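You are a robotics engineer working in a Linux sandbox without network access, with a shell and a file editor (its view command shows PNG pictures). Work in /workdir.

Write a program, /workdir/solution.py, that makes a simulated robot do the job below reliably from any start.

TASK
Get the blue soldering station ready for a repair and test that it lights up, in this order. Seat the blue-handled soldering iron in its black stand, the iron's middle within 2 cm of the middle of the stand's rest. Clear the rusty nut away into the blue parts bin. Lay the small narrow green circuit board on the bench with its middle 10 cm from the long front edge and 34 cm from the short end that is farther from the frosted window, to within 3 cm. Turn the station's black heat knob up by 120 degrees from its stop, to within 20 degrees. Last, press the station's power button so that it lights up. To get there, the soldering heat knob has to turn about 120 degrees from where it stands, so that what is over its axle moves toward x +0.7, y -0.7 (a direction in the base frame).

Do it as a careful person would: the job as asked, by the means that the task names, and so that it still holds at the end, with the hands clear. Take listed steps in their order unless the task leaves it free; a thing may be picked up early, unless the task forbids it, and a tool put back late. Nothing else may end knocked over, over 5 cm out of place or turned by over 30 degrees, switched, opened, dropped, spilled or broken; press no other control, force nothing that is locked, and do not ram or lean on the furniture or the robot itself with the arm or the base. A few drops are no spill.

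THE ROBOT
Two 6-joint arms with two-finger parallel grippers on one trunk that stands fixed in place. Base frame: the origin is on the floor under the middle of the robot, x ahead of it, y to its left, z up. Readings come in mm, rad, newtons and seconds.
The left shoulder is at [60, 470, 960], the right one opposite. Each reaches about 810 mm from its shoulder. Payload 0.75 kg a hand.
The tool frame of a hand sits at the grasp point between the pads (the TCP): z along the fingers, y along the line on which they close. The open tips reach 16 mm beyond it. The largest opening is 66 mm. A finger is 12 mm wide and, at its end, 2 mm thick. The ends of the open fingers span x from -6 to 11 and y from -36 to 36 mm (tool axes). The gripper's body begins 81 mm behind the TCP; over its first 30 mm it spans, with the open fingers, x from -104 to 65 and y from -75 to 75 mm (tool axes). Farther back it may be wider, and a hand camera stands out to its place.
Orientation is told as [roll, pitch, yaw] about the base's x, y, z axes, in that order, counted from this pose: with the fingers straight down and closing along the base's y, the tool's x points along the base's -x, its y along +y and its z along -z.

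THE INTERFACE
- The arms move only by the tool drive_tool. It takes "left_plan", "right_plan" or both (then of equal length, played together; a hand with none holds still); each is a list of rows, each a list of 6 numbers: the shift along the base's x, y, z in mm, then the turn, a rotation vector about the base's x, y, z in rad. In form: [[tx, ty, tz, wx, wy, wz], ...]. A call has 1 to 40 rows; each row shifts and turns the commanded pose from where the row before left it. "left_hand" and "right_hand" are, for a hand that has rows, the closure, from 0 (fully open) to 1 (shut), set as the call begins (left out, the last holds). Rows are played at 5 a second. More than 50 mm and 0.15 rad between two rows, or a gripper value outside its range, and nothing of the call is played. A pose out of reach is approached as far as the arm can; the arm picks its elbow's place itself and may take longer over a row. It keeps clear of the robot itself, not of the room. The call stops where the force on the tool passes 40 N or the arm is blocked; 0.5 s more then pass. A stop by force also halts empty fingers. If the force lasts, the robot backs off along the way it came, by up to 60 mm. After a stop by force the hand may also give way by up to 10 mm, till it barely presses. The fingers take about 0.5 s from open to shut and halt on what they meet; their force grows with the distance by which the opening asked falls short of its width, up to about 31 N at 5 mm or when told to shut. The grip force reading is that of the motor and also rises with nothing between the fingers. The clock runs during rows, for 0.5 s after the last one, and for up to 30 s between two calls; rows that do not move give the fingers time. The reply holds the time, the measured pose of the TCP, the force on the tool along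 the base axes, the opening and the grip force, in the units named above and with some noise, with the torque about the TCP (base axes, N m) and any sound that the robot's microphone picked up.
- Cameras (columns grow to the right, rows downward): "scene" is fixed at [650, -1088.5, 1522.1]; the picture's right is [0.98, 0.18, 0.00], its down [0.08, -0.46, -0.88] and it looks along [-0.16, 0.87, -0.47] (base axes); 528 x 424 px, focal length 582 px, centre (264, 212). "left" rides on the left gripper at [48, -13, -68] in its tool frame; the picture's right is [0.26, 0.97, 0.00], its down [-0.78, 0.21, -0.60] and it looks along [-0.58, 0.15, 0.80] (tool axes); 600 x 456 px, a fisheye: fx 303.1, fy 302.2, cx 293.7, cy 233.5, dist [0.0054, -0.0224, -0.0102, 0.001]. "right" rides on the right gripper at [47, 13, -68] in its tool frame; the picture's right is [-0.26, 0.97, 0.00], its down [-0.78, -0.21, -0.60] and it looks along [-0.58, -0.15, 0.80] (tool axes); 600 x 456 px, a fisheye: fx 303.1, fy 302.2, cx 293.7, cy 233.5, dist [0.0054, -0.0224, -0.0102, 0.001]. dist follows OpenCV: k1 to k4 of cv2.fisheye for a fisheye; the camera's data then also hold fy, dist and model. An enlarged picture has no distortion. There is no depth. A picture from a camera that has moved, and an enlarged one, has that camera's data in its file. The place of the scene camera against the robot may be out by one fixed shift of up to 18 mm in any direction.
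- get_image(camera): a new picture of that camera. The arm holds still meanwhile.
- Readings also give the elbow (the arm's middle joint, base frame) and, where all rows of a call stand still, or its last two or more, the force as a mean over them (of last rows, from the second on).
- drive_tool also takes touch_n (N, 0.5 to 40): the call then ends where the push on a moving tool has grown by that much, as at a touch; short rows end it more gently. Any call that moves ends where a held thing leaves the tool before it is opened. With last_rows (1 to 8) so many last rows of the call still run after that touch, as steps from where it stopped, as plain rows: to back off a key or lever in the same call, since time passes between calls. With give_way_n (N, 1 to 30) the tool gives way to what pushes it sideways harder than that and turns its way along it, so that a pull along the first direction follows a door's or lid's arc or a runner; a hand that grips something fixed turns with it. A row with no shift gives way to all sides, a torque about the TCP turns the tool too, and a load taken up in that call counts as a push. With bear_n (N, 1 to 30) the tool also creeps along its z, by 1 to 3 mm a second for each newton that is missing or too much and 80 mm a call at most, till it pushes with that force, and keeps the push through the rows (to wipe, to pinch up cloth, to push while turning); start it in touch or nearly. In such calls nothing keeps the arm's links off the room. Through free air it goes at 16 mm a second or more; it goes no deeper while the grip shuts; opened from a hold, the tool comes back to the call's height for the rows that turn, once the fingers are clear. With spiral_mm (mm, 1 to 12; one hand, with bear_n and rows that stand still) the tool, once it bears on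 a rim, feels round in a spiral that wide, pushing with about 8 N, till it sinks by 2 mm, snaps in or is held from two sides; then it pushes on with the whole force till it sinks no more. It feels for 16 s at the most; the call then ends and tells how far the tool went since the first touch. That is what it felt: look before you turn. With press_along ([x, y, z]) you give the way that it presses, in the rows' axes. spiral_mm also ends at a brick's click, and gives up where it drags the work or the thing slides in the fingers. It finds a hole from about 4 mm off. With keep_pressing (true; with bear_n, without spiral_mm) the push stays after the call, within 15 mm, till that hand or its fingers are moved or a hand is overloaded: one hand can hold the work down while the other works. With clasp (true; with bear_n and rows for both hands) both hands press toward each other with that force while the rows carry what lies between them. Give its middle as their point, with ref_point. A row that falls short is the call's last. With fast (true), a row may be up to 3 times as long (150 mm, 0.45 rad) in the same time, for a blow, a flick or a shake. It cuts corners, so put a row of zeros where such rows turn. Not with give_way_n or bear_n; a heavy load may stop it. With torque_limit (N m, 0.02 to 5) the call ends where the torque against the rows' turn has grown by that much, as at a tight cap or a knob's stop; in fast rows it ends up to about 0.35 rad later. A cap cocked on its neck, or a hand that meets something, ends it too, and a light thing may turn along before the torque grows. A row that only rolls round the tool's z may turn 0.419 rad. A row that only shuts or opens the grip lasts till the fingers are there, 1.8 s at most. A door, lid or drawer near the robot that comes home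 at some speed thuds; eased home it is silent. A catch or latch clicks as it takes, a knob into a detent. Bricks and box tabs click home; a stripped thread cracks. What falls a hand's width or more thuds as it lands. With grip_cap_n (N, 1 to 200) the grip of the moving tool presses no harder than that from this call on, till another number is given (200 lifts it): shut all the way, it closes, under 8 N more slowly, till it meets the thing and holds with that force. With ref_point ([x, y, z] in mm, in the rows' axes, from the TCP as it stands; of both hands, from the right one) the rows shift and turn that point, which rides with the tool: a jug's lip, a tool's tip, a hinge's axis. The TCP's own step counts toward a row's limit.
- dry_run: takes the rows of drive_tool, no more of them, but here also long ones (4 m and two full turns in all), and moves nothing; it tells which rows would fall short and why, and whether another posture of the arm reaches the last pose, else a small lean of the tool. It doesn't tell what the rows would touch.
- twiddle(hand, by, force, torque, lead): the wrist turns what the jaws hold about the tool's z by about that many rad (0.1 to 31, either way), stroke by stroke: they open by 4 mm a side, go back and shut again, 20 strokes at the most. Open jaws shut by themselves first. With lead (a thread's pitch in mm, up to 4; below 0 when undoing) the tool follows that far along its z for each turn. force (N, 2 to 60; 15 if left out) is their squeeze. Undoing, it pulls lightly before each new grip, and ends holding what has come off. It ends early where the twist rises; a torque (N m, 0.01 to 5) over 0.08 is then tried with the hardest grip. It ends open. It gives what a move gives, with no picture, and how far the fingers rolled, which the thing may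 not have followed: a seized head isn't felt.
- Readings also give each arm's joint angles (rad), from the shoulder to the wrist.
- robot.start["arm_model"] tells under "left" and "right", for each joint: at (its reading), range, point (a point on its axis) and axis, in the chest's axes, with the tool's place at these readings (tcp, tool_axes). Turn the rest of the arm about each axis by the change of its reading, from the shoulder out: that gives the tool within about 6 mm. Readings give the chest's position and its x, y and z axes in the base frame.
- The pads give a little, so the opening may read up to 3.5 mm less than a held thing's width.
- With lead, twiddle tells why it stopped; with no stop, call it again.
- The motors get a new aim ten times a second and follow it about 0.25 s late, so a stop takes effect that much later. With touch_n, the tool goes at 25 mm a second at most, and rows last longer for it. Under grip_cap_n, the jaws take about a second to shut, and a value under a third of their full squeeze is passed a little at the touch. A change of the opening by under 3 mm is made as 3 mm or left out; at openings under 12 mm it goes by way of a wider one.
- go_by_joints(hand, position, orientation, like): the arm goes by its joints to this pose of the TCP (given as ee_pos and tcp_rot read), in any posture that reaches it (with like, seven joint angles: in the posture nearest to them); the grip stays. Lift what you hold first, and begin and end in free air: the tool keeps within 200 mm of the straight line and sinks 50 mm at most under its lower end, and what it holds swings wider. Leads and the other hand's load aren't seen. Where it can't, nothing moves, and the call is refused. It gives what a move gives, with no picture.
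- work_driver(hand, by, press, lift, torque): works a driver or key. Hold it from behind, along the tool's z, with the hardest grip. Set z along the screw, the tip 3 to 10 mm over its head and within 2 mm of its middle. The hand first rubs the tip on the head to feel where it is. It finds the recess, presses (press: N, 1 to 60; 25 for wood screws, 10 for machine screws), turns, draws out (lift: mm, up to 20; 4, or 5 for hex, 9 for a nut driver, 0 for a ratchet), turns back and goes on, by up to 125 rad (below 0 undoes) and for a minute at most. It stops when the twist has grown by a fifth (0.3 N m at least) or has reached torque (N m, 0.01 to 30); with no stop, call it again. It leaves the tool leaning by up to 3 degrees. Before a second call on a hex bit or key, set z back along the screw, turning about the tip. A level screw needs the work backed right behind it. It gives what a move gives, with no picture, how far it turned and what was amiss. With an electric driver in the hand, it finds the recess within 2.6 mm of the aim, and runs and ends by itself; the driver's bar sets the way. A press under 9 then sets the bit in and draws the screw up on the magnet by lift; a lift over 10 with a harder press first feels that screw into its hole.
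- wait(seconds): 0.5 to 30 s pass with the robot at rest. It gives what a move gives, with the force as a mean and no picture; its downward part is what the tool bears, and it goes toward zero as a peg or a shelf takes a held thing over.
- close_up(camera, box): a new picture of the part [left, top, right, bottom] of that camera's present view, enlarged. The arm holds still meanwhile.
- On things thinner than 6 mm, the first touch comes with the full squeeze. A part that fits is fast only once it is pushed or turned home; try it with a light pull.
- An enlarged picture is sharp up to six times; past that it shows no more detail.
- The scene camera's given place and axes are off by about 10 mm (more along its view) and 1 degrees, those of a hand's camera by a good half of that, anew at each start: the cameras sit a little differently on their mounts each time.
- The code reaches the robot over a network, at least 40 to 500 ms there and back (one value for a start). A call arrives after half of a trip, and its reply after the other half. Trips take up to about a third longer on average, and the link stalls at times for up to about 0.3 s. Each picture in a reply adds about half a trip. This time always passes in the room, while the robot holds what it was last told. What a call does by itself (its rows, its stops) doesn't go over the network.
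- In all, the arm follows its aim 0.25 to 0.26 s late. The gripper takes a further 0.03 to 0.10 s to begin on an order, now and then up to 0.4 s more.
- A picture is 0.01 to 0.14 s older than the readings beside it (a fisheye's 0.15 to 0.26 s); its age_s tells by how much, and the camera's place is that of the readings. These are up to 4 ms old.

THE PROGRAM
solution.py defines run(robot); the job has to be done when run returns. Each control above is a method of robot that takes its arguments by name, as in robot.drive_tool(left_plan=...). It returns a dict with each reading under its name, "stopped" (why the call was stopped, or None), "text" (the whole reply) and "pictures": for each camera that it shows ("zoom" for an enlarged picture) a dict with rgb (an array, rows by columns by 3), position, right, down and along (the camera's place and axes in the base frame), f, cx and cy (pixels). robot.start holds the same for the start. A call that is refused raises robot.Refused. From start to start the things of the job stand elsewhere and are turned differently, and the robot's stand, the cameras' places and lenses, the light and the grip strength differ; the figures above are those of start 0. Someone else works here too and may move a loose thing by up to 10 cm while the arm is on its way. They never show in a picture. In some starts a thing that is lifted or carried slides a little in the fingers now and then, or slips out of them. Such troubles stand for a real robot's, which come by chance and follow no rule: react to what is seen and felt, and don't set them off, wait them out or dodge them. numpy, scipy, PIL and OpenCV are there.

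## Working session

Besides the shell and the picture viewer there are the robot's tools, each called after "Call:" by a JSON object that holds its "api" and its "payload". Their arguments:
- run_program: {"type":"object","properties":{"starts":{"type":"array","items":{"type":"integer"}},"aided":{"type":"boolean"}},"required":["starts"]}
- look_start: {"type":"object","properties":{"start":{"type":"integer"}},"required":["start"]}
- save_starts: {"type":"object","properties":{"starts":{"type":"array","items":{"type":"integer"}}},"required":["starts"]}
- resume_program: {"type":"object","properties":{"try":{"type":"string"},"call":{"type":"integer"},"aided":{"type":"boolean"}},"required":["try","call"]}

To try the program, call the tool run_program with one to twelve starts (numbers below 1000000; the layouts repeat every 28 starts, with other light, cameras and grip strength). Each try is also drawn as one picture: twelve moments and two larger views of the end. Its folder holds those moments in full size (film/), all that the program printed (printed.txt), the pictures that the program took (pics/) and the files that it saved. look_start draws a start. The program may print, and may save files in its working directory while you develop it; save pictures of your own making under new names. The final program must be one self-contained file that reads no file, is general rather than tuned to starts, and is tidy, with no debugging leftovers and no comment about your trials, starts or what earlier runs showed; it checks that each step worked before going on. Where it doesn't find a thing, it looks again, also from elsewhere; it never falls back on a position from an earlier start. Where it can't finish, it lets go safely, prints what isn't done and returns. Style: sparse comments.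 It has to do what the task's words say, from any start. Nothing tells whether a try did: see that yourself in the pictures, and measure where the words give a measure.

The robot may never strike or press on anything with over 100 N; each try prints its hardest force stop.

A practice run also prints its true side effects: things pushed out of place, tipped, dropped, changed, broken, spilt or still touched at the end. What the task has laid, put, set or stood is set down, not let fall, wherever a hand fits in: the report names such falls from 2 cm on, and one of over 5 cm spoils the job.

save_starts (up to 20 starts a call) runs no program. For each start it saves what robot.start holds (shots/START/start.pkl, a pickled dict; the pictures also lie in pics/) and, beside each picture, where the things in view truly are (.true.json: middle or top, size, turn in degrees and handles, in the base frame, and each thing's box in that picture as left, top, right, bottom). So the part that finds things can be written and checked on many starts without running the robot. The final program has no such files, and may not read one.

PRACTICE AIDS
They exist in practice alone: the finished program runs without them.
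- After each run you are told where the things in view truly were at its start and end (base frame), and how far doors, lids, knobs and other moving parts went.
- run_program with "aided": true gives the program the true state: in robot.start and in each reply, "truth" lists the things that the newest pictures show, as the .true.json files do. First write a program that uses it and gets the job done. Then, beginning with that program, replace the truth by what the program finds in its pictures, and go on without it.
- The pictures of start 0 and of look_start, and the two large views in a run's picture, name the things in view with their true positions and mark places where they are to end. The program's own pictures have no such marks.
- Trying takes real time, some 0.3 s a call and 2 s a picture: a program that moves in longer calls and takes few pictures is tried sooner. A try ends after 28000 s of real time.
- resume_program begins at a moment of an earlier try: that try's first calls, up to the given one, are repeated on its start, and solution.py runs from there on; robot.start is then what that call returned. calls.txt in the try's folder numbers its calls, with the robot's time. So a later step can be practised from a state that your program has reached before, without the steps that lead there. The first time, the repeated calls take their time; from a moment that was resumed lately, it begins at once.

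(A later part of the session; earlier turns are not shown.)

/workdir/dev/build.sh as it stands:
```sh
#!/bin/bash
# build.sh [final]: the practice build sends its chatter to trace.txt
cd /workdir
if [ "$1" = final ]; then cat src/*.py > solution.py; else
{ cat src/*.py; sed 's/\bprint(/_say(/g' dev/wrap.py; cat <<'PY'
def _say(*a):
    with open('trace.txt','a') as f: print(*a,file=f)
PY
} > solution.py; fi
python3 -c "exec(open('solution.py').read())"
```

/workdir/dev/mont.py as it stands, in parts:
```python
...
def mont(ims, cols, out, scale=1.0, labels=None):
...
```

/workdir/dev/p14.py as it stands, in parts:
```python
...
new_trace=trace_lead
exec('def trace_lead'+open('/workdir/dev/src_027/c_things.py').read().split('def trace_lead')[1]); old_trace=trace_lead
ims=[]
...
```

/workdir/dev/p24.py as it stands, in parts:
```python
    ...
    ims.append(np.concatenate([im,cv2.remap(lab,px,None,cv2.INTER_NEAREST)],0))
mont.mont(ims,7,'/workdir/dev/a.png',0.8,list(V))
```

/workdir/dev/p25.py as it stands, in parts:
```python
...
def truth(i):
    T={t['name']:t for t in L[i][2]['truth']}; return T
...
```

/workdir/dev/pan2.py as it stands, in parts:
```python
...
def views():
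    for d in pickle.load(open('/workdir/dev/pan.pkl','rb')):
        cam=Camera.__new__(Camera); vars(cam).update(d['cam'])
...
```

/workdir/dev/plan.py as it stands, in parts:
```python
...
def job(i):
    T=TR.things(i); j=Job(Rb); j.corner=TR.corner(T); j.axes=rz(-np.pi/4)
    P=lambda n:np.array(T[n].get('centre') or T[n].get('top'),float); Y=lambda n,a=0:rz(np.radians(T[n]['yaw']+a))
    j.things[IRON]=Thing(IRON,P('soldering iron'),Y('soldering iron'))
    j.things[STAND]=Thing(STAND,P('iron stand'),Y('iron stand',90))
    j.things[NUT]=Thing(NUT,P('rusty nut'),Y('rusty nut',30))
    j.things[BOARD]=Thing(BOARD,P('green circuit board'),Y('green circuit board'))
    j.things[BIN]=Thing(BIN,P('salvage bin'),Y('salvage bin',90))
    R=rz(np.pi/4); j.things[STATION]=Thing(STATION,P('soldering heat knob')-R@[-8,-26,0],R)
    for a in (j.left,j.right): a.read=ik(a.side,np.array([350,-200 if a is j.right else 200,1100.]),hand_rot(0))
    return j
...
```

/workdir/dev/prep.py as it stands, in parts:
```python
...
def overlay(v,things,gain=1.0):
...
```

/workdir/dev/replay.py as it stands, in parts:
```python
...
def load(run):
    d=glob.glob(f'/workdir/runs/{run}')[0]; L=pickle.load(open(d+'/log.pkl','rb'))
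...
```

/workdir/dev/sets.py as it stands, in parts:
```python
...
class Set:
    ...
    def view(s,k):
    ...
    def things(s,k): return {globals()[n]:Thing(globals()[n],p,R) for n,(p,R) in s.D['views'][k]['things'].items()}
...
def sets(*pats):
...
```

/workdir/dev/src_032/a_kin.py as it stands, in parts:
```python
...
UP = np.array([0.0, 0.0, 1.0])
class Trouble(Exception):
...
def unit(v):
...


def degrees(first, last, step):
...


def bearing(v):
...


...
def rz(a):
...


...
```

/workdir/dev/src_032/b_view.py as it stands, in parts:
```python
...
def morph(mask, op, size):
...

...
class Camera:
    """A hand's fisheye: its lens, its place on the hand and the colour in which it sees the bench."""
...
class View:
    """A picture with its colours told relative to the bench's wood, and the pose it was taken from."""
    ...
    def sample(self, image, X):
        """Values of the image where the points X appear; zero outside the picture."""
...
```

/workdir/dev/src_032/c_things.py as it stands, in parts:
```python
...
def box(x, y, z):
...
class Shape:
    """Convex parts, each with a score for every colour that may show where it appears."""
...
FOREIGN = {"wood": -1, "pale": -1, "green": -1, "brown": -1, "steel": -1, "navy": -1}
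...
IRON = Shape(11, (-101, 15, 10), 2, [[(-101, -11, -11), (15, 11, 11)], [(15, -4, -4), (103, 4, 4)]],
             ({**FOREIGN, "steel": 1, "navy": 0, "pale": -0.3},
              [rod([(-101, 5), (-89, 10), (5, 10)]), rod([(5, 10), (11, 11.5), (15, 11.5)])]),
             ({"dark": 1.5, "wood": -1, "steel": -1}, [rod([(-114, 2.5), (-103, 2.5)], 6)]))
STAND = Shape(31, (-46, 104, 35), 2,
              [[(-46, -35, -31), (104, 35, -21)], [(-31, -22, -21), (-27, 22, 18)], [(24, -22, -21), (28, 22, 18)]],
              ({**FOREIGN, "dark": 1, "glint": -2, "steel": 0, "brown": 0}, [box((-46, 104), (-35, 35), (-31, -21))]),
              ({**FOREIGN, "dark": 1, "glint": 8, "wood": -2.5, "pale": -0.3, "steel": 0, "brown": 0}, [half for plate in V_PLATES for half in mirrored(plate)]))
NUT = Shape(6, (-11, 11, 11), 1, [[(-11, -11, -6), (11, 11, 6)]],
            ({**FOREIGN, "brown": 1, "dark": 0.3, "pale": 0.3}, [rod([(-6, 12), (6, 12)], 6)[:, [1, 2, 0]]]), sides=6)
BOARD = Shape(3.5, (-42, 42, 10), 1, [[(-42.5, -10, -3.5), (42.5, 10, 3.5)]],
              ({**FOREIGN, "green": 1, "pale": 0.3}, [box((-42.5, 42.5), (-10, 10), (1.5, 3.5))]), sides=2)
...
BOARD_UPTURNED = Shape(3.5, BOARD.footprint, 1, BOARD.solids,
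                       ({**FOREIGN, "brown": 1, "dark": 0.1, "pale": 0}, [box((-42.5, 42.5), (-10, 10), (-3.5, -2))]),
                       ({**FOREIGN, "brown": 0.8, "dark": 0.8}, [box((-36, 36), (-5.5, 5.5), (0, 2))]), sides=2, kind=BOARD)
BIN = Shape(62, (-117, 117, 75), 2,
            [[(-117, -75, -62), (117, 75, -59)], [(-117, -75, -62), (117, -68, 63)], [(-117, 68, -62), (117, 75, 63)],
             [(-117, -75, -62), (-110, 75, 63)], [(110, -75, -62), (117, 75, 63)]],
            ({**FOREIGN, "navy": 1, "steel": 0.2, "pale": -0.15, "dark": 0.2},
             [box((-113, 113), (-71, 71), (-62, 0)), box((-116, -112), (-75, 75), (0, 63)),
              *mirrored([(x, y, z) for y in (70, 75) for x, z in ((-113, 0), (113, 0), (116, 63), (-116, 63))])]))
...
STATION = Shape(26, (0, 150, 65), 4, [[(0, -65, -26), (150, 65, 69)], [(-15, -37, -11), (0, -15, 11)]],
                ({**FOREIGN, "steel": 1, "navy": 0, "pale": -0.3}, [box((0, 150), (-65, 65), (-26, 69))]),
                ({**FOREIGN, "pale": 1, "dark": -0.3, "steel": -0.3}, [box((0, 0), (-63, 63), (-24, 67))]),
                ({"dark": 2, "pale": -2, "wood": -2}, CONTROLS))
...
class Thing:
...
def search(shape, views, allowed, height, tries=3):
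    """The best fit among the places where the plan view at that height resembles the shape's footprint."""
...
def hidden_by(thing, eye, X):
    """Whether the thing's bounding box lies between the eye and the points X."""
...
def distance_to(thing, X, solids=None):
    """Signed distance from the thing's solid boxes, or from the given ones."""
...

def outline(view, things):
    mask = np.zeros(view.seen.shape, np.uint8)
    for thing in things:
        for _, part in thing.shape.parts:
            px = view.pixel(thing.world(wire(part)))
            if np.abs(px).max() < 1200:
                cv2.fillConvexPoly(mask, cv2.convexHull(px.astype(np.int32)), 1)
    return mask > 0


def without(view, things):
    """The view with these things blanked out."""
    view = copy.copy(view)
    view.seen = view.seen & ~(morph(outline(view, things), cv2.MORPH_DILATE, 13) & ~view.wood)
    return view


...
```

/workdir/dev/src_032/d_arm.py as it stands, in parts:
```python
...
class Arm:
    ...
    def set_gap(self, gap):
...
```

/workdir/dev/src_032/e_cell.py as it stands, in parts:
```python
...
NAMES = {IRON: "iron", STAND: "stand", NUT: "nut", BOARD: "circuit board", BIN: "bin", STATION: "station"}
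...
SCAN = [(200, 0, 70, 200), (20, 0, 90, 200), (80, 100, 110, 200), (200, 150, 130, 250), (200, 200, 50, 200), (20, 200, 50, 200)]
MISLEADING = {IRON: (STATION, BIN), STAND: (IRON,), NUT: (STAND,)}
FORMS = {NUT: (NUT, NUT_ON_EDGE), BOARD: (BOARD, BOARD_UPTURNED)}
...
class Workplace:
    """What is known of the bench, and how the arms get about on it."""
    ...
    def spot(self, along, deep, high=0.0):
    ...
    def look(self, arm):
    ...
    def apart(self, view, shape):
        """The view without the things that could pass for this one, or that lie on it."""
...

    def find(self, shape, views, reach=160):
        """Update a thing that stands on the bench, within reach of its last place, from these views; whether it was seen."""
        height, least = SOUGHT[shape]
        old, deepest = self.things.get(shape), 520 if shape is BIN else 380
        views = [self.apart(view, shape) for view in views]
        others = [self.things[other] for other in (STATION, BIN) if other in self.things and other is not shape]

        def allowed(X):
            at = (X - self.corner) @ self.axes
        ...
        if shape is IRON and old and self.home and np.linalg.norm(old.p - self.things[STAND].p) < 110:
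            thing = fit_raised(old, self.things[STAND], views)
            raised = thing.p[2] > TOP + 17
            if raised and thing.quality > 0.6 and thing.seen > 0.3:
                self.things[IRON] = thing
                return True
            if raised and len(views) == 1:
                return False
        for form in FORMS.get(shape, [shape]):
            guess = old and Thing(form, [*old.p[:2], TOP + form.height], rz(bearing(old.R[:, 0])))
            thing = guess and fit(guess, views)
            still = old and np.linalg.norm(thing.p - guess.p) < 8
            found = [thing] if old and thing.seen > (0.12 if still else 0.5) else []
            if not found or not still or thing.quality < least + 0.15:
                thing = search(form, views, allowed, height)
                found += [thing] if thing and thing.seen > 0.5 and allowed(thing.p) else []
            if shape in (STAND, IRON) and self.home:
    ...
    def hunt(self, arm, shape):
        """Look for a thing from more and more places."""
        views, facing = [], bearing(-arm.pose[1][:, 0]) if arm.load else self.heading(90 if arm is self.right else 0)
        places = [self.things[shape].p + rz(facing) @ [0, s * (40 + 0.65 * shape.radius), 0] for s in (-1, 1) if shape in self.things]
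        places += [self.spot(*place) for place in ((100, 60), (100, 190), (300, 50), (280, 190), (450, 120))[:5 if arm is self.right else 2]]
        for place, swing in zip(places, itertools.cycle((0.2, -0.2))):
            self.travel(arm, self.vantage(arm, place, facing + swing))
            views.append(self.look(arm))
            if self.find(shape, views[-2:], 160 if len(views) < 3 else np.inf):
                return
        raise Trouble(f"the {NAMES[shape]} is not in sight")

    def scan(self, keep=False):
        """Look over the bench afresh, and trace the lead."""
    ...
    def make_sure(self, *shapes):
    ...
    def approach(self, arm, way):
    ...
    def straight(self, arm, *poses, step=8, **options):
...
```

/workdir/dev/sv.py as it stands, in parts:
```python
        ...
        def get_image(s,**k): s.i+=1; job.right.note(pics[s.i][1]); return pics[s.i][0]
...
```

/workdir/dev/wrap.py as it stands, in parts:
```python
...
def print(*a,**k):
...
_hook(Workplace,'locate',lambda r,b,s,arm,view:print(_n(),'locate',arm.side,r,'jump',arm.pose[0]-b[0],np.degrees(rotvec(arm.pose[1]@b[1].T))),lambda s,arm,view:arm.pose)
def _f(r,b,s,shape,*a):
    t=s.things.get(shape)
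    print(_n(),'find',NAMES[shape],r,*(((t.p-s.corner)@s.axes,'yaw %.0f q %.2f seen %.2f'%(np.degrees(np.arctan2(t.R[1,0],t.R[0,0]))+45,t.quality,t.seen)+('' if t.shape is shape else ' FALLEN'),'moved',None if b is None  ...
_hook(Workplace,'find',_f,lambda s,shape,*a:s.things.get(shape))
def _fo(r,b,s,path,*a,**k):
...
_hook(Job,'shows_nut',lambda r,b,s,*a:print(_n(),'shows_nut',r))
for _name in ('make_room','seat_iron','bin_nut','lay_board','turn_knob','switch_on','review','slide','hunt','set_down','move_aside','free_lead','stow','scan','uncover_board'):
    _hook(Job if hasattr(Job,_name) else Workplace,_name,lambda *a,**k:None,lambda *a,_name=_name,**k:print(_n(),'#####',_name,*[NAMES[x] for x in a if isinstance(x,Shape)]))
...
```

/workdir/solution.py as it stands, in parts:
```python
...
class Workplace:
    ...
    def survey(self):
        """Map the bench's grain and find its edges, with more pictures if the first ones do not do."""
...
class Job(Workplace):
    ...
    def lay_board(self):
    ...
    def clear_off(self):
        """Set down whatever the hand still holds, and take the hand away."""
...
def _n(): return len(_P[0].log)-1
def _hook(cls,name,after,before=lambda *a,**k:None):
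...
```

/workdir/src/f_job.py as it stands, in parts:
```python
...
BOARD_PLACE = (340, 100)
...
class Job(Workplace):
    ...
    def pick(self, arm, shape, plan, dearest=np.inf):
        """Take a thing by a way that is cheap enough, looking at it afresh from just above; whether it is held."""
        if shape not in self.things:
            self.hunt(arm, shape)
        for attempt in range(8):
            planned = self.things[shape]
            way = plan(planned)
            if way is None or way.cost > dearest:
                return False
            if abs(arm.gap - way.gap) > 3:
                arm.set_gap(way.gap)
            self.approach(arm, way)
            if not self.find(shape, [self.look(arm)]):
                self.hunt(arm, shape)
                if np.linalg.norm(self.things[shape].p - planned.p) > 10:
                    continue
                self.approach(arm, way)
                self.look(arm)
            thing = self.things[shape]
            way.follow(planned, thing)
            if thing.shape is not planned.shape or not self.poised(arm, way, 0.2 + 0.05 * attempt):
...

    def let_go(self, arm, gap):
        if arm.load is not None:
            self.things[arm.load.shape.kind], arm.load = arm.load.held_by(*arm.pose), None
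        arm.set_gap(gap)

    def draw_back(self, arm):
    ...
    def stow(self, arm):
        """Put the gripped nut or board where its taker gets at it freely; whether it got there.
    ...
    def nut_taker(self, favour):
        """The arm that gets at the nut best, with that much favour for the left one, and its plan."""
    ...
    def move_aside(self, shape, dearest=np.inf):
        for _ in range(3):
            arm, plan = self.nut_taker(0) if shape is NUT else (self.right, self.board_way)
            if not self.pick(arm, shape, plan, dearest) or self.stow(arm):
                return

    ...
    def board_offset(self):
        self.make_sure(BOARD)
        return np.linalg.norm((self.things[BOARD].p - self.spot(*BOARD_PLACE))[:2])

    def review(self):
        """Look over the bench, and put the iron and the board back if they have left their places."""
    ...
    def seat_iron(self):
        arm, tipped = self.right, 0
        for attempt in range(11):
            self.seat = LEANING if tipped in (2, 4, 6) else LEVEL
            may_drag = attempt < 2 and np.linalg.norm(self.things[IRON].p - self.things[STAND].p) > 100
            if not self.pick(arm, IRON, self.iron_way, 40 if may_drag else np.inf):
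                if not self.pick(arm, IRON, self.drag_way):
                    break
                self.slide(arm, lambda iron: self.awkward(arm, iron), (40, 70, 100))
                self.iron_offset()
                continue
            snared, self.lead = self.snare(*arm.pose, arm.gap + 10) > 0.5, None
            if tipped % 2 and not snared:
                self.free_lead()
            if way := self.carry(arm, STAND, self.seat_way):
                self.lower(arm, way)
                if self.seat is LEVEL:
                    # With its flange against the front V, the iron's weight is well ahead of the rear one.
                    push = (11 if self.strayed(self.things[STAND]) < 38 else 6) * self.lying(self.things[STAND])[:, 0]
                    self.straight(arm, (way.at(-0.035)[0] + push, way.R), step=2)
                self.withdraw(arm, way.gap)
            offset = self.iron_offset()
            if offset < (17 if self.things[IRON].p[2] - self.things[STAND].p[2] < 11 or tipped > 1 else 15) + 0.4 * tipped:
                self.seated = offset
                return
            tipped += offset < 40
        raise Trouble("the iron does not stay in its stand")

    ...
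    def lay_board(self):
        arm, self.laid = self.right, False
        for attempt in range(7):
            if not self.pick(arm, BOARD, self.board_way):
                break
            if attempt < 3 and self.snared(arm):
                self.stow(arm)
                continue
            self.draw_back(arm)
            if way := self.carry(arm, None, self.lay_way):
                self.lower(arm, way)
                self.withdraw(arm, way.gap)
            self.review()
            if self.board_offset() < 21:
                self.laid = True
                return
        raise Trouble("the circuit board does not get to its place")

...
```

```bash
cd /workdir; python3 - <<'E'
import sys; sys.path.insert(0,'dev'); from ed import *
sub('c_things.py','''def outline(view, things):
    mask = np.zeros(view.seen.shape, np.uint8)
    for thing in things:
        for _, part in thing.shape.parts:
''','''def outline(view, things, with_solids=False):
    mask = np.zeros(view.seen.shape, np.uint8)
    for thing in things:
        for part in [part for _, part in thing.shape.parts] + [box(*solid.T) for solid in thing.shape.solids if with_solids]:
''')
sub('c_things.py','morph(outline(view, things), cv2.MORPH_DILATE, 13)','morph(outline(view, things, True), cv2.MORPH_DILATE, 13)')
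sub('e_cell.py','NUT: (STAND,)}','NUT: (STAND,), BOARD: (IRON,)}')
E
ls /tmp/b1013.pkl && cp /tmp/b1013.pkl dev/b1013.pkl
cat > dev/p26.py <<'E'
exec(open('/workdir/dev/sets.py').read())
def world(f,key='things'):
    D=pickle.load(open(f'/workdir/dev/{f}.pkl','rb'))
    cam=Camera.__new__(Camera); vars(cam).update(D['W'][2])
    W=Workplace.__new__(Workplace); W.corner,W.axes=D['W'][:2]
    if 'views' in D: V={k:View('right',cam,*d) for k,d in D['views'].items()}; T=D[key]
    else: V={k:View('right',cam,*d) for k,d in enumerate(D[key][0])}; T=D[key][1]
    W.things={globals()[n].kind:Thing(globals()[n],p,R) for p,R,n in T}; W.home=W.things[STAND]
    return W,V
def best(W,form,views,h=7):
    def allowed(X):
        at=(X-W.corner)@W.axes
        near=np.any([np.linalg.norm(X-v.p,axis=-1)<360+90 for v in views],0)
        return near&(at[...,0]>-10)&(at[...,0]<600)&(at[...,1]>-10)&(at[...,1]<380)&~np.any([np.all([hidden_by(W.things[t],v.p,X) for v in views],0) for t in (STATION,BIN)],0)
    t=search(form,[W.apart(v,BOARD) for v in views],allowed,h)
    return t
def show(t,true): return 'None' if t is None else f'{"T" if np.linalg.norm(t.p[:2]-true)<15 else "x"}{t.quality:.2f}/{t.seen:.1f}'
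if __name__=='__main__':
    def up(plate_dark,chip_brown,chip_dark): return Shape(3.5, BOARD.footprint, 1, BOARD.solids,({**FOREIGN, "brown": 1, "dark": plate_dark, "pale": 0}, [box((-42.5, 42.5), (-10, 10), (-3.5, -2))]),({**FOREIGN, "brown": chip_brown, "dark": chip_dark}, [box((-36, 36), (-5.5, 5.5), (0, 2))]), sides=2, kind=BOARD)
    forms=[up(0.1,0.8,0.8),up(0,1,0.5),up(0.1,1,0.5)]
    W,V=world('b1120','mid')
    for ks in ([113,115,117,119,121,123],[126],[129],[132,134],[137]):
        print('1120 mid',ks,[show(best(W,f,[V[k] for k in ks]),[524,-83]) for f in forms])
    W.things.pop(IRON)
    print('1120 early',[show(best(W,f,[V[k] for k in V if k<60]),[522,-82]) for f in forms],[show(best(W,f,[V[53]]),[522,-82]) for f in forms])
    for a in (177,202,226):
        W,V=world('b1013',a); b=W.things[BOARD]
        print('1013',a,b.shape is BOARD,[show(best(W,f,list(V.values())),b.p[:2]) for f in forms],[[show(best(W,f,[v]),b.p[:2]) for v in V.values()] for f in forms[:2]])
E
python3 dev/p26.py
```

```text
/tmp/b1013.pkl
1120 mid [113, 115, 117, 119, 121, 123] ['x0.47/1.0', 'T0.52/0.5', 'x0.35/1.0']
1120 mid [126] ['x0.57/0.9', 'x0.42/0.9', 'x0.44/0.9']
1120 mid [129] ['T0.80/0.5', 'T0.71/0.5', 'T0.72/0.5']
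1120 mid [132, 134] ['x0.48/1.0', 'T0.59/0.4', 'x0.32/1.0']
1120 mid [137] ['x0.50/1.0', 'T0.72/0.4', 'x0.37/1.0']
1120 early ['T0.63/1.0', 'T0.57/1.0', 'T0.59/1.0'] ['T0.69/1.0', 'T0.69/1.0', 'T0.65/1.0']
1013 177 False ['T0.61/1.0', 'T0.55/1.0', 'T0.56/1.0'] [['T0.60/1.0', 'T0.63/1.0', 'T0.68/0.8', 'T0.57/1.0', 'x0.53/0.8', 'T0.60/1.0'], ['T0.55/1.0', 'T0.60/1.0', 'T0.64/0.8', 'T0.44/1.0', 'x0.29/0.8', 'T0.54/1.0']]
1013 202 False ['x0.60/1.0', 'x0.54/1.0', 'x0.55/1.0'] [['x0.57/1.0', 'x0.62/1.0', 'x0.65/1.0', 'x0.48/1.0', 'x0.53/0.8', 'x0.64/1.0'], ['x0.52/1.0', 'x0.58/1.0', 'x0.61/1.0', 'x0.35/1.0', 'x0.30/0.8', 'x0.59/1.0']]
1013 226 False ['T0.61/1.0', 'T0.55/1.0', 'T0.56/1.0'] [['T0.59/1.0', 'T0.62/1.0', 'T0.68/0.9', 'x0.54/1.0', 'x0.51/0.8', 'T0.60/1.0'], ['T0.54/1.0', 'T0.58/1.0', 'T0.63/0.9', 'x0.42/1.0', 'x0.30/0.8', 'T0.54/1.0']]
```

```bash
cd /workdir; cat > dev/p27.py <<'E'
exec(open('/workdir/dev/p26.py').read().split("if __name__")[0])
import random
def up(plate_brown,plate_dark,chip_brown,chip_dark): return Shape(3.5, BOARD.footprint, 1, BOARD.solids,({**FOREIGN, "brown": plate_brown, "dark": plate_dark, "pale": 0}, [box((-42.5, 42.5), (-10, 10), (-3.5, -2))]),({**FOREIGN, "brown": chip_brown, "dark": chip_dark}, [box((-36, 36), (-5.5, 5.5), (0, 2))]), sides=2, kind=BOARD)
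forms=[up(1,0.1,0.8,0.8),up(1.2,0,1,0.5)]
res=[]
random.seed(1)
for S in list(sets(*sys.argv[1:])):
    W=Workplace.__new__(Workplace); W.corner,W.axes=S.corner,S.axes
    ks=[k for k in S.keys if S.D['views'][k]['side']=='right' and len(S.D['views'][k]['things'])>=5 and k>20]
    row=[]
    for k in random.sample(ks,min(6,len(ks))):
        W.things=S.things(k)
        if BOARD not in W.things or BIN not in W.things: continue
        v=without(S.view(k),[W.things[BOARD]])
        ts=[best(W,f,[v]) for f in forms]
        row.append([t.quality if t and t.seen>0.5 else 0 for t in ts])
        if row[-1][1]>0.45: print('  ',S.run,k,row[-1],[(NAMES[s],round(float(distance_to(t,ts[1].p)))) for s,t in W.things.items()])
    res+=row; print(S.run,np.round(np.max(row,0),2).tolist() if row else None,flush=True)
res=np.array(res); print(len(res),(res>0.5).sum(0),(res>0.45).sum(0))
E
time python3 dev/p27.py '02[3-8]*' '021_start1*'
```

```text
023_start21 [0.46, 0.28]
023_start22 [0.52, 0.3]
023_start24 [0.49, 0.28]
023_start5 [0.52, 0.3]
023_start9 [0.5, 0.3]
024_start33 [0.52, 0.3]
024_start37 [0.48, 0.28]
024_start61 [0.49, 0.28]
024_start65 [0.51, 0.3]
024_start9 [0.47, 0.27]
025_start87 [0.5, 0.32]
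026_start62 [0.49, 0.3]
026_start68 [0.48, 0.28]
026_start72 [0.47, 0.26]
027_start115 [0.49, 0.29]
028_start130 [0.49, 0.28]
021_start11 [0.47, 0.27]
021_start13 [0.5, 0.29]
021_start16 [0.49, 0.33]
021_start17 [0.49, 0.27]
021_start18 [0.49, 0.28]
126 [7 0] [84  0]
real	1m30.594s
user	1m25.028s
sys	0m3.120s
```

```bash
cd /workdir; python3 - <<'E'
import sys; sys.path.insert(0,'dev'); from ed import *
sub('c_things.py','''({**FOREIGN, "brown": 1, "dark": 0.1, "pale": 0}, [box((-42.5, 42.5), (-10, 10), (-3.5, -2))]),
                       ({**FOREIGN, "brown": 0.8, "dark": 0.8}, [box((-36, 36), (-5.5, 5.5), (0, 2))])''','''({**FOREIGN, "brown": 1.2, "pale": 0}, [box((-42.5, 42.5), (-10, 10), (-3.5, -2))]),
                       ({**FOREIGN, "brown": 1, "dark": 0.5}, [box((-36, 36), (-5.5, 5.5), (0, 2))])''')
E
cat > dev/p28.py <<'E'
exec(open('/workdir/dev/p26.py').read().split("if __name__")[0])
def edge(brown,dark,green,pale,half,wood=-1,h=12): return Shape(h,(-42,42,half+1),1,[[(-42.5,-3.5,-10),(42.5,3.5,10)]],({**FOREIGN,"brown":brown,"dark":dark,"green":green,"pale":pale,"wood":wood},[box((-42.5,42.5),(-half,half),(-10,10))]),sides=2,kind=BOARD)
forms=[edge(1.5,0.3,1.5,0.3,1),edge(2,0.3,2,0,1),edge(2,0.2,2,0,2),edge(2,0.2,2,0,1,h=14)]
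if __name__=='__main__':
  ims=[]
  for f,true,sel in (('b2032',[382,-67],lambda k:k>150),('b1120',[461,-137],lambda k:k>296),('b1120',[461,-137],lambda k:282<=k<=292)):
    W,V=world(f); vs=[v for k,v in V.items() if sel(k)]
    ts=[best(W,fm,vs,15) for fm in forms]
    print(f,[show(t,true) for t in ts],[t and (t.p.round(),round(np.degrees(bearing(t.R[:,0])))) for t in ts])
    print('   pairs',[[show(best(W,fm,vs[i:i+2],15),true) for i in range(len(vs)-1)] for fm in forms[1:2]])
    print('   other forms',show(best(W,BOARD,vs),true),show(best(W,BOARD_UPTURNED,vs),true))
    for v in vs[:3]: ims.append(overlay(v,[t for t in ts[1:2] if t]))
  mont.mont(ims,3,'/workdir/dev/a.png',0.8)
E
python3 dev/p28.py
```

```text
b2032 ['x1.28/1.0', 'x1.69/1.0', 'x1.68/1.0', 'x1.71/1.0'] [(array([ 820., -452.,  912.]), 68), (array([ 820., -452.,  912.]), 68), (array([ 820., -451.,  912.]), 64), (array([ 819., -449.,  914.]), 68)]
   pairs [['x2.00/1.0', 'T0.11/1.0', 'T0.44/1.0', 'x1.92/1.0', 'T0.84/1.0', 'x1.96/1.0']]
   other forms x0.26/1.0 x0.25/0.7
b1120 ['T0.67/1.0', 'T0.85/1.0', 'T0.68/1.0', 'T0.86/1.0'] [(array([ 462., -138.,  912.]), 45), (array([ 462., -138.,  912.]), 45), (array([ 461., -138.,  912.]), 45), (array([ 461., -138.,  914.]), 46)]
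   pairs [['T0.58/1.0', 'T1.27/1.0', 'T1.24/1.0', 'T1.00/1.0', 'T0.94/0.6', 'x1.89/1.0']]
   other forms x0.30/1.0 x0.29/1.0
b1120 ['T0.52/1.0', 'T0.72/1.0', 'T0.52/1.0', 'T0.74/1.0'] [(array([ 462., -138.,  912.]), 45), (array([ 462., -138.,  912.]), 45), (array([ 462., -137.,  912.]), 44), (array([ 461., -138.,  914.]), 45)]
   pairs [['T0.58/0.9', 'T1.18/1.0', 'T0.49/1.0', 'x0.30/1.0', 'T0.99/1.0']]
   other forms x0.29/1.0 x0.29/1.0
```

```bash
cd /workdir; cat > dev/p29.py <<'E'
exec(open('/workdir/dev/p28.py').read().split("if __name__")[0])
import random
forms=[edge(2,0.3,1,0,1),edge(2,0.4,1,0.3,1),edge(2,0.4,1,0.3,1,h=13),edge(2,0.4,1,0.3,1,wood=-0.5),edge(2.5,0.3,1,0.3,1)]
def near(W,form,views,c,h=15):
    def allowed(X):
        at=(X-W.corner)@W.axes
        return (np.linalg.norm(X[...,:2]-c,axis=-1)<160)&(at[...,0]>-10)&(at[...,0]<600)&(at[...,1]>-10)&(at[...,1]<380)&~np.any([np.all([hidden_by(W.things[t],v.p,X) for v in views],0) for t in (STATION,BIN)],0)
    return search(form,[W.apart(v,BOARD) for v in views],allowed,h)
def side(t,views):
    X=t.world(box(np.linspace(-35,35,15),[0],(-5,0,5)))
    return [(round(float(unit(v.p-t.p)@t.R[:,1]),2),round(float(v.sample(v.red*v.seen,X).mean()),2)) for v in views]
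for f,true,sel in (('b2032',[382,-67],lambda k:k>150),('b1120',[461,-137],lambda k:k>296),('b1120',[461,-137],lambda k:282<=k<=292)):
    W,V=world(f); vs=[v for k,v in V.items() if sel(k)]
    for h in (7,15):
        ts=[near(W,fm,vs,np.array(true)+[20,20],h) for fm in forms]
        print(f,h,[show(t,true) for t in ts],[t and (t.p.round().tolist(),round(np.degrees(bearing(t.R[:,0])))) for t in ts[:2]])
    print(side(ts[1],vs))
for S in sets('025*','026*','027*','028*','023*'):
    W=Workplace.__new__(Workplace); W.corner,W.axes=S.corner,S.axes
    ks=[k for k in S.keys if S.D['views'][k]['side']=='right' and len(S.D['views'][k]['things'])>=5 and k>20]
    runs=[ks[i:i+6] for i in range(len(ks)-5) if ks[i+5]-ks[i]==10]
    for r in (runs[0],runs[-1]):
        W.things=S.things(r[-1]); vs=[without(S.view(k),[W.things[BOARD]]) for k in r]
        print(S.run,[show(near(W,fm,vs,W.things[STAND].p[:2]),[0,0]) for fm in forms],flush=True)
E
python3 dev/p29.py
```

```text
Traceback (most recent call last):
  File "/workdir/dev/p29.py", line 1, in <module>
    exec(open('/workdir/dev/p28.py').read().split("if __name__")[0])
    ~~~~^^^^^^^^^^^^^^^^^^^^^^^^^^^^^^^^^^^^^^^^^^^^^^^^^^^^^^^^^^^^
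  File "<string>", line 1
    exec(open('/workdir/dev/p26.py').read().split("
                                                  ^
SyntaxError: unterminated string literal (detected at line 1)
```

```bash
cd /workdir; sed -i "1s/.*/exec(open('\/workdir\/dev\/p28.py').read().split('\\\\nif __name__')[0])/" dev/p29.py; head -1 dev/p29.py; python3 dev/p29.py
```

```text
exec(open('/workdir/dev/p28.py').read().split('\nif __name__')[0])
b2032 7 ['T0.29/1.0', 'T0.37/1.0', 'T0.39/1.0', 'T0.48/1.0', 'T0.40/1.0'] [([379.0, -70.0, 912.0], 74), ([379.0, -70.0, 912.0], 74)]
b2032 15 ['T0.30/1.0', 'T0.36/1.0', 'T0.40/1.0', 'T0.47/1.0', 'T0.39/1.0'] [([378.0, -69.0, 912.0], 74), ([379.0, -68.0, 912.0], 73)]
[(-0.1, 0.06), (0.44, -0.07), (0.23, 0.05), (0.18, 0.07), (-0.32, 0.06), (-0.39, 0.03), (-0.54, 0.01)]
b1120 7 ['T0.74/1.0', 'T0.81/1.0', 'T0.83/1.0', 'T0.86/1.0', 'T0.94/1.0'] [([462.0, -138.0, 912.0], 45), ([461.0, -139.0, 912.0], 45)]
b1120 15 ['T0.75/1.0', 'T0.81/1.0', 'T0.83/1.0', 'T0.86/1.0', 'T0.93/1.0'] [([462.0, -138.0, 912.0], 45), ([462.0, -138.0, 912.0], 45)]
[(-0.35, -0.18), (0.27, 0.08), (0.21, 0.09), (0.33, 0.06), (-0.48, -0.17), (-0.37, -0.03), (-0.73, -0.12)]
b1120 7 ['T0.71/1.0', 'T0.76/1.0', 'T0.79/1.0', 'T0.86/1.0', 'T0.92/1.0'] [([461.0, -138.0, 912.0], 45), ([462.0, -137.0, 912.0], 45)]
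b1120 15 ['T0.72/1.0', 'T0.76/1.0', 'T0.79/1.0', 'T0.86/1.0', 'T0.92/1.0'] [([462.0, -138.0, 912.0], 45), ([462.0, -138.0, 912.0], 45)]
[(-0.04, 0.06), (0.44, 0.02), (0.23, 0.08), (-0.21, -0.07), (0.07, 0.06), (0.59, 0.1)]
025_start87 ['x0.29/1.0', 'x0.40/1.0', 'x0.39/1.0', 'x0.40/1.0', 'x0.30/1.0']
025_start87 ['x0.30/1.0', 'x0.40/1.0', 'x0.40/1.0', 'x0.39/1.0', 'x0.30/1.0']
026_start62 ['x0.29/1.0', 'x0.39/1.0', 'x0.39/1.0', 'x0.40/1.0', 'x0.30/1.0']
026_start62 ['x0.28/0.7', 'x0.38/0.9', 'x0.24/1.0', 'x0.57/1.0', 'x0.54/1.0']
026_start68 ['x0.26/1.0', 'x0.36/1.0', 'x0.35/1.0', 'x0.39/1.0', 'x0.26/1.0']
026_start68 ['x0.30/1.0', 'x0.40/1.0', 'x0.40/1.0', 'x0.39/1.0', 'x0.30/1.0']
026_start72 ['x0.29/1.0', 'x0.39/1.0', 'x0.39/1.0', 'x0.39/1.0', 'x0.30/1.0']
026_start72 ['x0.30/1.0', 'x0.40/1.0', 'x0.40/1.0', 'x0.40/1.0', 'x0.30/1.0']
027_start115 ['x0.30/1.0', 'x0.40/1.0', 'x0.40/1.0', 'x0.40/1.0', 'x0.30/1.0']
027_start115 ['x0.26/1.0', 'x0.40/1.0', 'x0.39/1.0', 'x0.39/1.0', 'x0.30/1.0']
028_start130 ['x0.26/1.0', 'x0.35/1.0', 'x0.37/1.0', 'x0.34/1.0', 'x0.31/1.0']
028_start130 ['x0.28/0.8', 'x0.37/0.8', 'x0.37/0.8', 'x0.39/0.6', 'x0.30/0.7']
023_start21 ['x0.30/1.0', 'x0.40/1.0', 'x0.40/1.0', 'x0.14/1.0', 'x0.30/1.0']
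023_start21 ['x0.29/1.0', 'x0.39/1.0', 'x0.39/1.0', 'x0.39/1.0', 'x0.30/0.9']
023_start22 ['x0.30/1.0', 'x0.40/1.0', 'x0.39/1.0', 'x0.40/1.0', 'x0.30/1.0']
023_start22 ['x0.30/1.0', 'x0.40/1.0', 'x0.40/1.0', 'x0.40/1.0', 'x0.30/1.0']
023_start24 ['x0.29/1.0', 'x0.39/1.0', 'x0.39/1.0', 'x0.38/1.0', 'x0.30/1.0']
023_start24 ['x0.29/1.0', 'x0.39/1.0', 'x0.39/1.0', 'x0.39/1.0', 'x0.29/1.0']
023_start5 ['x0.28/1.0', 'x0.39/1.0', 'x0.39/1.0', 'x0.39/1.0', 'x0.30/1.0']
023_start5 ['x0.27/1.0', 'x0.32/1.0', 'x0.32/1.0', 'x0.15/1.0', 'x-0.07/1.0']
023_start9 ['x0.40/1.0', 'x0.47/1.0', 'x0.46/1.0', 'x0.58/1.0', 'x0.54/1.0']
023_start9 ['x0.26/0.9', 'x0.33/0.9', 'x0.30/0.7', 'x0.40/1.0', 'x0.23/0.7']
```

```bash
cd /workdir; python3 - <<'E'
import sys; sys.path.insert(0,'dev'); from ed import *
sub('c_things.py','''BIN = Shape(62,''','''BOARD_ON_EDGE = Shape(12, (-42, 42, 2), 1, [[(-42.5, -3.5, -10), (42.5, 3.5, 10)]],
                      ({**FOREIGN, "brown": 3, "green": 1, "dark": 0.3, "pale": 0.3, "wood": -0.5}, [box((-42.5, 42.5), (-1, 1), (-10, 10))]),
                      sides=2, kind=BOARD)
BIN = Shape(62,''')
sub('e_cell.py','BOARD: (IRON,)}','BOARD: (IRON, NUT)}')
sub('e_cell.py','def find(self, shape, views, reach=160):','def find(self, shape, views, reach=160, forms=None):')
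sub('e_cell.py','for form in FORMS.get(shape, [shape]):','for form in forms or FORMS.get(shape, [shape]):')
sub('e_cell.py','''        raise Trouble(f"the {NAMES[shape]} is not in sight")
''','''        # On its edge the board shows so faintly that it takes all of these views.
        if shape is not BOARD or not self.find(shape, views, forms=[BOARD_ON_EDGE]):
            raise Trouble(f"the {NAMES[shape]} is not in sight")
''')
sub('f_job.py','''            if way is None or way.cost > dearest:
                return False
''','''            if way is None or way.cost > dearest:
                return False
            if planned.shape is BOARD_ON_EDGE:
                self.tip_over(arm, planned, way)
                continue
''')
sub('f_job.py','''    def let_go(self, arm, gap):''','''    def tip_over(self, arm, board, way):
        """Push a board that stands on its edge toward its brown face, so that the green one comes up."""
        X = board.world(box(np.linspace(-35, 35, 15), [0], (-5, 0, 5)))
        redness = sum(unit(view.p - board.p) * view.sample(view.red * view.seen, X).mean() for view in self.views[-7:])
        across = board.R[:, 1] * np.sign(redness @ board.R[:, 1])
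        way.p = way.p + 7 * UP - 16 * across
        arm.set_gap(0)
        self.approach(arm, way)
        self.look(arm)
        self.straight(arm, way.at(0), within=3)
        self.straight(arm, (way.p + 30 * across, way.R), step=4)
        self.draw_back(arm)
        self.scan()
        self.make_sure(BOARD)

    def let_go(self, arm, gap):''')
sub('f_job.py','''        for _ in range(3):
            arm, plan = self.nut_taker(0) if shape is NUT else (self.right, self.board_way)
            if not self.pick(arm, shape, plan, dearest) or self.stow(arm):
''','''        """Stow the nut or the board if it is cheap enough to grip, and again if it slips out on the way."""
        for limit in (dearest, np.inf, np.inf):
            arm, plan = self.nut_taker(0) if shape is NUT else (self.right, self.board_way)
            if not self.pick(arm, shape, plan, limit) or self.stow(arm):
''')
sub('f_job.py','''        self.make_sure(BOARD)
        return np.linalg.norm((self.things[BOARD].p - self.spot(*BOARD_PLACE))[:2])
''','''        self.make_sure(BOARD)
        board = self.things[BOARD]
        return np.inf if board.shape is BOARD_ON_EDGE else np.linalg.norm((board.p - self.spot(*BOARD_PLACE))[:2])
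''')
sub('f_job.py','''            if self.board_offset() < 21:''','''            if way and self.board_offset() < 21:''')
sub('f_job.py','''            if offset < (17 if''','''            if way and offset < (17 if''')
E
cat > dev/p30.py <<'E'
exec(open('/workdir/dev/p26.py').read().split('\nif __name__')[0])
for f,true,sel in (('b2032',[382,-67],lambda k:k>150),('b1120',[461,-137],lambda k:k>296)):
    W,V=world(f); vs=[v for k,v in V.items() if sel(k)]
    if f=='b1120': W.things[BOARD]=Thing(BOARD_UPTURNED,W.spot(179.8,94.1,3.5),rz(np.radians(-105))); del W.things[NUT]
    print(f,W.find(BOARD,vs,forms=[BOARD_ON_EDGE]),W.things[BOARD].p,np.degrees(bearing(W.things[BOARD].R[:,0])),W.things[BOARD].quality)
for S in sets('025*','026*','027*','028*','023*'):
    W=Workplace.__new__(Workplace); W.corner,W.axes=S.corner,S.axes
    ks=[k for k in S.keys if S.D['views'][k]['side']=='right' and len(S.D['views'][k]['things'])>=5 and k>20]
    runs=[ks[i:i+6] for i in range(len(ks)-5) if ks[i+5]-ks[i]==10]
    for r in (runs[0],runs[-1]):
        W.things=S.things(r[-1]); W.home=W.things[STAND]; vs=[without(S.view(k),[W.things[BOARD]]) for k in r]
        flat=W.find(BOARD,[S.view(k) for k in r]); q=W.things[BOARD].quality
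        print(S.run,flat,round(q,2),W.find(BOARD,vs,forms=[BOARD_ON_EDGE]) and round(W.things[BOARD].quality,2),end='; ',flush=True)
E
python3 dev/p30.py
```

```text
b2032 True [376.7 -66.7 912. ] 76.96793196354648 0.6341922786597767
b1120 True [ 460.8 -138.9  912. ] 45.0 1.1603783278841109
025_start87 True 0.92 False; 025_start87 True 0.89 False; 026_start62 True 0.89 False; 026_start62 True 0.85 False; 026_start68 True 0.92 False; 026_start68 True 0.88 False; 026_start72 True 0.9 False; 026_start72 True 0.88 False; 027_start115 True 0.91 False; 027_start115 True 0.88 False; 028_start130 True 0.9 False; 028_start130 False 0.0 False; 023_start21 True 0.91 False; 023_start21 True 0.86 False; 023_start22 True 0.92 False; 023_start22 True 0.63 False; 023_start24 True 0.92 False; 023_start24 True 0.88 False; 023_start5 True 0.91 False; 023_start5 True 0.91 False; 023_start9 True 0.91 False; 023_start9 True 0.79 False; 
```

```bash
cd /workdir; cat > dev/p31.py <<'E'
exec(open('/workdir/dev/p26.py').read().split('\nif __name__')[0])
for S in sets('028*','023_start22'):
    W=Workplace.__new__(Workplace); W.corner,W.axes=S.corner,S.axes
    ks=[k for k in S.keys if S.D['views'][k]['side']=='right' and len(S.D['views'][k]['things'])>=5 and k>20]
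    r=[ks[i:i+6] for i in range(len(ks)-5) if ks[i+5]-ks[i]==10][-1]
    for mis in ((IRON,NUT),()):
        MISLEADING[BOARD]=mis
        W.things=S.things(r[-1]); W.home=W.things[STAND]; old=W.things[BOARD].p
        print(S.run,r,len(mis),W.find(BOARD,[S.view(k) for k in r]),W.things[BOARD].quality,old,W.things[BOARD].p,S.truth(r[-1],'green circuit board'))
E
python3 dev/p31.py | cut -c1-330; tail -3 runs/036_start1120/calls.txt
```

```text
028_start130 [247, 249, 251, 253, 255, 257] 2 False 0.0 [ 617.  -279.2  903.5] [ 617.  -279.2  903.5] {'name': 'green circuit board', 'centre': [615.0, -278.0, 903.0], 'size': [85.0, 20.0, 7.0], 'yaw': 16.0, 'tilt': 0, 'foot_top_z': [900.0, 907.0]}
028_start130 [247, 249, 251, 253, 255, 257] 0 False 0.0 [ 617.  -279.2  903.5] [ 617.  -279.2  903.5] {'name': 'green circuit board', 'centre': [615.0, -278.0, 903.0], 'size': [85.0, 20.0, 7.0], 'yaw': 16.0, 'tilt': 0, 'foot_top_z': [900.0, 907.0]}
023_start22 [225, 227, 229, 231, 233, 235] 2 True 0.6277355547670751 [ 541.  -327.6  903.5] [ 541.4 -327.3  903.5] {'name': 'green circuit board', 'centre': [536.0, -328.0, 903.0], 'size': [85.0, 20.0, 7.0], 'yaw': 44.0, 'tilt': 0, 'foot_top_z': [900.0, 907.0]}
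023_start22 [225, 227, 229, 231, 233, 235] 0 True 0.6277355547670751 [ 541.  -327.6  903.5] [ 541.4 -327.3  903.5] {'name': 'green circuit board', 'centre': [536.0, -328.0, 903.0], 'size': [85.0, 20.0, 7.0], 'yaw': 44.0, 'tilt': 0, 'foot_top_z': [900.0, 907.0]}
309 786.8 s drive_tool
310 787.1 s get_image
311 793.2 s drive_tool
```

```bash
cd /workdir; grep -c "find circuit board False" runs/03[1-6]_*/trace.txt runs/029_*/trace.txt | grep -v ":0"; grep "find circuit" runs/028_start130/trace.txt | tail -4 | cut -c1-140
cat > dev/harness.py <<'E'

# ===== practice harness: take over from a resumed try and only lay the board
def _run(robot):
    pics={}
    for c in ('left','right'): o=robot.get_image(camera=c); pics[c]=o['pictures'][c]
    st=dict(robot.wait(seconds=0.5)); st['pictures']=pics; robot.start=st
    robot.drive_tool(right_plan=[[0]*6]*4,right_hand=0.0); st.update({k:v for k,v in robot.wait(seconds=0.5).items() if k!='pictures'})
    job=Job(robot); job.loose=[BIN,STAND]; job.survey()
    T={t['name']:t for t in job.robot.get_image(camera='scene')['truth']}
    for shape,name in ((IRON,'soldering iron'),(BOARD,'green circuit board')):
        job.things[shape]=Thing(shape,T[name]['centre'],rz(np.radians(T[name]['yaw'])))
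    job.things[BOARD].p[2]=903.5; job.things[BOARD].p[:2]+=10
    job.home=job.things[STAND]; job.nose=job.things[IRON].R[:,0]; job.loose=[BIN,STAND,IRON,BOARD]
    if T.get('rusty nut',{'centre':[0,0,999]})['centre'][2]<908: job.things[NUT]=Thing(NUT,T['rusty nut']['centre'],np.eye(3)); job.loose.append(NUT)
    job.seated=15.0; job.scan()
    try: job.lay_board()
    except Trouble as e: print('Stopped',e)
    job.clear_off()
_hook(Job,'tip_over',lambda *a,**k:None,lambda *a,**k:print(_n(),'##### tip_over'))
E
dev/build.sh; sed 's/\bprint(/_say(/g' dev/harness.py >> solution.py; python3 -c "exec(open('solution.py').read())"
```

```text
runs/031_start1013/trace.txt:1
runs/032_start1100/trace.txt:1
runs/036_start1120/trace.txt:14
runs/036_start1131/trace.txt:1
runs/036_start1220/trace.txt:1
runs/029_start139/trace.txt:1
36 find circuit board True [20.9 48.7  3.5] yaw 90 q 0.88 seen 1.00 moved [-0.5  0.5  0. ]
60 find circuit board True [410.5  36.9   3.5] yaw 62 q 0.78 seen 1.00 moved [ 0.  0. -2.]
92 find circuit board True [410.2  36.4   3.5] yaw 61 q 0.77 seen 1.00 moved [-0.2 -0.4  0. ]
154 find circuit board True [410.7  36.2   3.5] yaw 62 q 0.78 seen 1.00 moved [ 0.4 -0.2  0. ]
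```

Call:
{"api": "resume_program", "payload": {"try": "034_start2032", "call": 137, "aided": true}}

```text
start 2032: the program ran to its end; ended at 450 s after 47 calls; force stops 0; side effects: green circuit board was let fall 3 cm into its place; picture: runs/037_start2032/film.png
truly, at the start (base frame, mm): soldering iron middle [530.0, -343.0, 911.0], turned -45.0 degrees; iron stand top [400.0, -141.0, 931.0], turned 139.0 degrees; rusty nut middle [457.0, -61.0, 906.0], turned 38.0 degrees; salvage bin middle [566.0, 113.0, 962.0], turned 135.0 degrees; green circuit board middle [383.0, -57.0, 903.0], turned 45.0 degrees; soldering heat knob middle [635.0, -109.0, 926.0], turned to 0.0 degrees (shut 0.0, open 240.0); soldering station power button middle [597.0, -62.0, 926.0], slid to -0.0 (shut 0.0, open 2.0); soldering iron stand middle [380.0, -164.0, 924.0], turned 139.0 degrees; soldering iron lead middle [445.0, -162.0, 904.0]
truly, at the end (base frame, mm): soldering iron middle [404.0, -136.0, 948.0], turned -133.0 degrees; iron stand top [398.0, -145.0, 931.0], turned 139.0 degrees; rusty nut middle [292.0, -69.0, 906.0], turned 38.0 degrees; salvage bin middle [566.0, 113.0, 962.0], turned 135.0 degrees; green circuit board middle [382.0, -67.0, 915.0], turned 77.0 degrees; soldering heat knob middle [635.0, -109.0, 926.0], turned to 0.0 degrees (shut 0.0, open 240.0); soldering station power button middle [597.0, -62.0, 926.0], slid to -0.0 (shut 0.0, open 2.0); television main board middle [817.0, -442.0, 930.0], turned -45.0 degrees; soldering iron stand middle [378.0, -167.0, 924.0], turned 139.0 degrees; soldering iron lead middle [456.0, -73.0, 908.0]; soldering station middle [675.0, -32.0, 947.0], turned -45.0 degrees
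truly, parts that move: soldering heat knob turns from 0 (shut) to 240 (open) degrees: 0 at the start, 0 to 0 on the way, 0 at the end; soldering station power button slides from 0 (shut) to 2 (open) mm: -0 at the start, -0 to -0 on the way, -0 at the end; left test bench drawer slides from 0 (shut) to 415 (open) mm: 0 at the start, 0 to 0 on the way, 0 at the end
```

Call:
{"api": "resume_program", "payload": {"try": "036_start1120", "call": 311, "aided": true}}

```text
start 1120: the program ran to its end; ended at 896 s after 47 calls; force stops 0; side effects: none; picture: runs/038_start1120/film.png
truly, at the start (base frame, mm): soldering iron middle [568.0, -285.0, 911.0], turned -44.0 degrees; iron stand top [514.0, -97.0, 931.0], turned -107.0 degrees; rusty nut middle [449.0, -9.0, 906.0], turned 21.0 degrees; salvage bin middle [628.0, 146.0, 962.0], turned 123.0 degrees; green circuit board middle [405.0, -1.0, 903.0], turned 45.0 degrees; soldering heat knob middle [706.0, -108.0, 926.0], turned to 0.0 degrees (shut 0.0, open 240.0); soldering station power button middle [668.0, -62.0, 926.0], slid to -0.0 (shut 0.0, open 2.0); soldering iron lead middle [527.0, -86.0, 910.0]; soldering iron stand middle [542.0, -105.0, 924.0], turned -107.0 degrees
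truly, at the end (base frame, mm): soldering iron middle [532.0, -92.0, 939.0], turned -13.0 degrees; iron stand top [525.0, -93.0, 931.0], turned -109.0 degrees; salvage bin middle [628.0, 146.0, 963.0], turned 123.0 degrees; green circuit board middle [461.0, -137.0, 916.0], turned 48.0 degrees; soldering heat knob middle [706.0, -108.0, 926.0], turned to 0.0 degrees (shut 0.0, open 240.0); soldering station power button middle [668.0, -62.0, 926.0], slid to -0.0 (shut 0.0, open 2.0); soldering iron stand middle [553.0, -103.0, 924.0], turned -109.0 degrees; television main board middle [887.0, -442.0, 930.0], turned -45.0 degrees; left test bench drawer middle [731.0, -246.0, 778.0], slid to 0.0 (shut 0.0, open 415.0); soldering iron lead middle [522.0, -46.0, 922.0]; soldering station middle [746.0, -32.0, 947.0], turned -45.0 degrees
truly, parts that move: soldering heat knob turns from 0 (shut) to 240 (open) degrees: 0 at the start, 0 to 0 on the way, 0 at the end; soldering station power button slides from 0 (shut) to 2 (open) mm: -0 at the start, -0 to -0 on the way, -0 at the end; left test bench drawer slides from 0 (shut) to 415 (open) mm: 0 at the start, 0 to 0 on the way, 0 at the end
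```

```bash
cd /workdir; for r in 037_start2032 038_start1120; do grep -vE "TRUTH|  move|locate" runs/$r/trace.txt | tail -22 | cut -c1-170; done; sed -n '/    def note/,/clicks/p' src/d_arm.py
```

```text
    try: job.lay_board()
         ~~~~~~~~~~~~~^^
  File "solution.py", line 1875, in g
    b=before(*a,**k); r=f(*a,**k); after(r,b,*a,**k); return r
                        ~^^^^^^^^
  File "solution.py", line 1677, in lay_board
    if not self.pick(arm, BOARD, self.board_way):
           ~~~~~~~~~^^^^^^^^^^^^^^^^^^^^^^^^^^^^
  File "solution.py", line 1253, in pick
    self.hunt(arm, shape)
    ~~~~~~~~~^^^^^^^^^^^^
  File "solution.py", line 1875, in g
    b=before(*a,**k); r=f(*a,**k); after(r,b,*a,**k); return r
                        ~^^^^^^^^
  File "solution.py", line 1051, in hunt
    if shape is not BOARD or not self.find(shape, views, forms=[BOARD_ON_EDGE]):
                                 ~~~~~~~~~^^^^^^^^^^^^^^^^^^^^^^^^^^^^^^^^^^^^^
  File "solution.py", line 1875, in g
    b=before(*a,**k); r=f(*a,**k); after(r,b,*a,**k); return r
TypeError: <lambda>() got an unexpected keyword argument 'forms'

calls 48 real 151 cpu 20
    try: job.lay_board()
         ~~~~~~~~~~~~~^^
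  File "solution.py", line 1875, in g
    b=before(*a,**k); r=f(*a,**k); after(r,b,*a,**k); return r
                        ~^^^^^^^^
  File "solution.py", line 1677, in lay_board
    if not self.pick(arm, BOARD, self.board_way):
           ~~~~~~~~~^^^^^^^^^^^^^^^^^^^^^^^^^^^^
  File "solution.py", line 1253, in pick
    self.hunt(arm, shape)
    ~~~~~~~~~^^^^^^^^^^^^
  File "solution.py", line 1875, in g
    b=before(*a,**k); r=f(*a,**k); after(r,b,*a,**k); return r
                        ~^^^^^^^^
  File "solution.py", line 1051, in hunt
    if shape is not BOARD or not self.find(shape, views, forms=[BOARD_ON_EDGE]):
                                 ~~~~~~~~~^^^^^^^^^^^^^^^^^^^^^^^^^^^^^^^^^^^^^
  File "solution.py", line 1875, in g
    b=before(*a,**k); r=f(*a,**k); after(r,b,*a,**k); return r
TypeError: <lambda>() got an unexpected keyword argument 'forms'

calls 48 real 137 cpu 21
    def note(self, reply):
        self.read = ik(self.side, *read_pose(self.side, reply))
        self.gap, self.squeeze = reply[self.side + "_finger_gap"], reply[self.side + "_finger_force"]
        self.clicks += str(reply.get("heard")).count("click")
```

```bash
cd /workdir; sed -i 's/^def _f(r,b,s,shape,\*a):/def _f(r,b,s,shape,*a,**k):/; s/lambda s,shape,\*a:s.things.get(shape))/lambda s,shape,*a,**k:s.things.get(shape))/' dev/wrap.py; sed -i "s/'scan','uncover_board')/'scan','uncover_board','tip_over')/" dev/wrap.py; sed -i '$d' dev/harness.py; dev/build.sh; sed 's/\bprint(/_say(/g' dev/harness.py >> solution.py; python3 -c "exec(open('solution.py').read())"
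```

```text
(no output)
```

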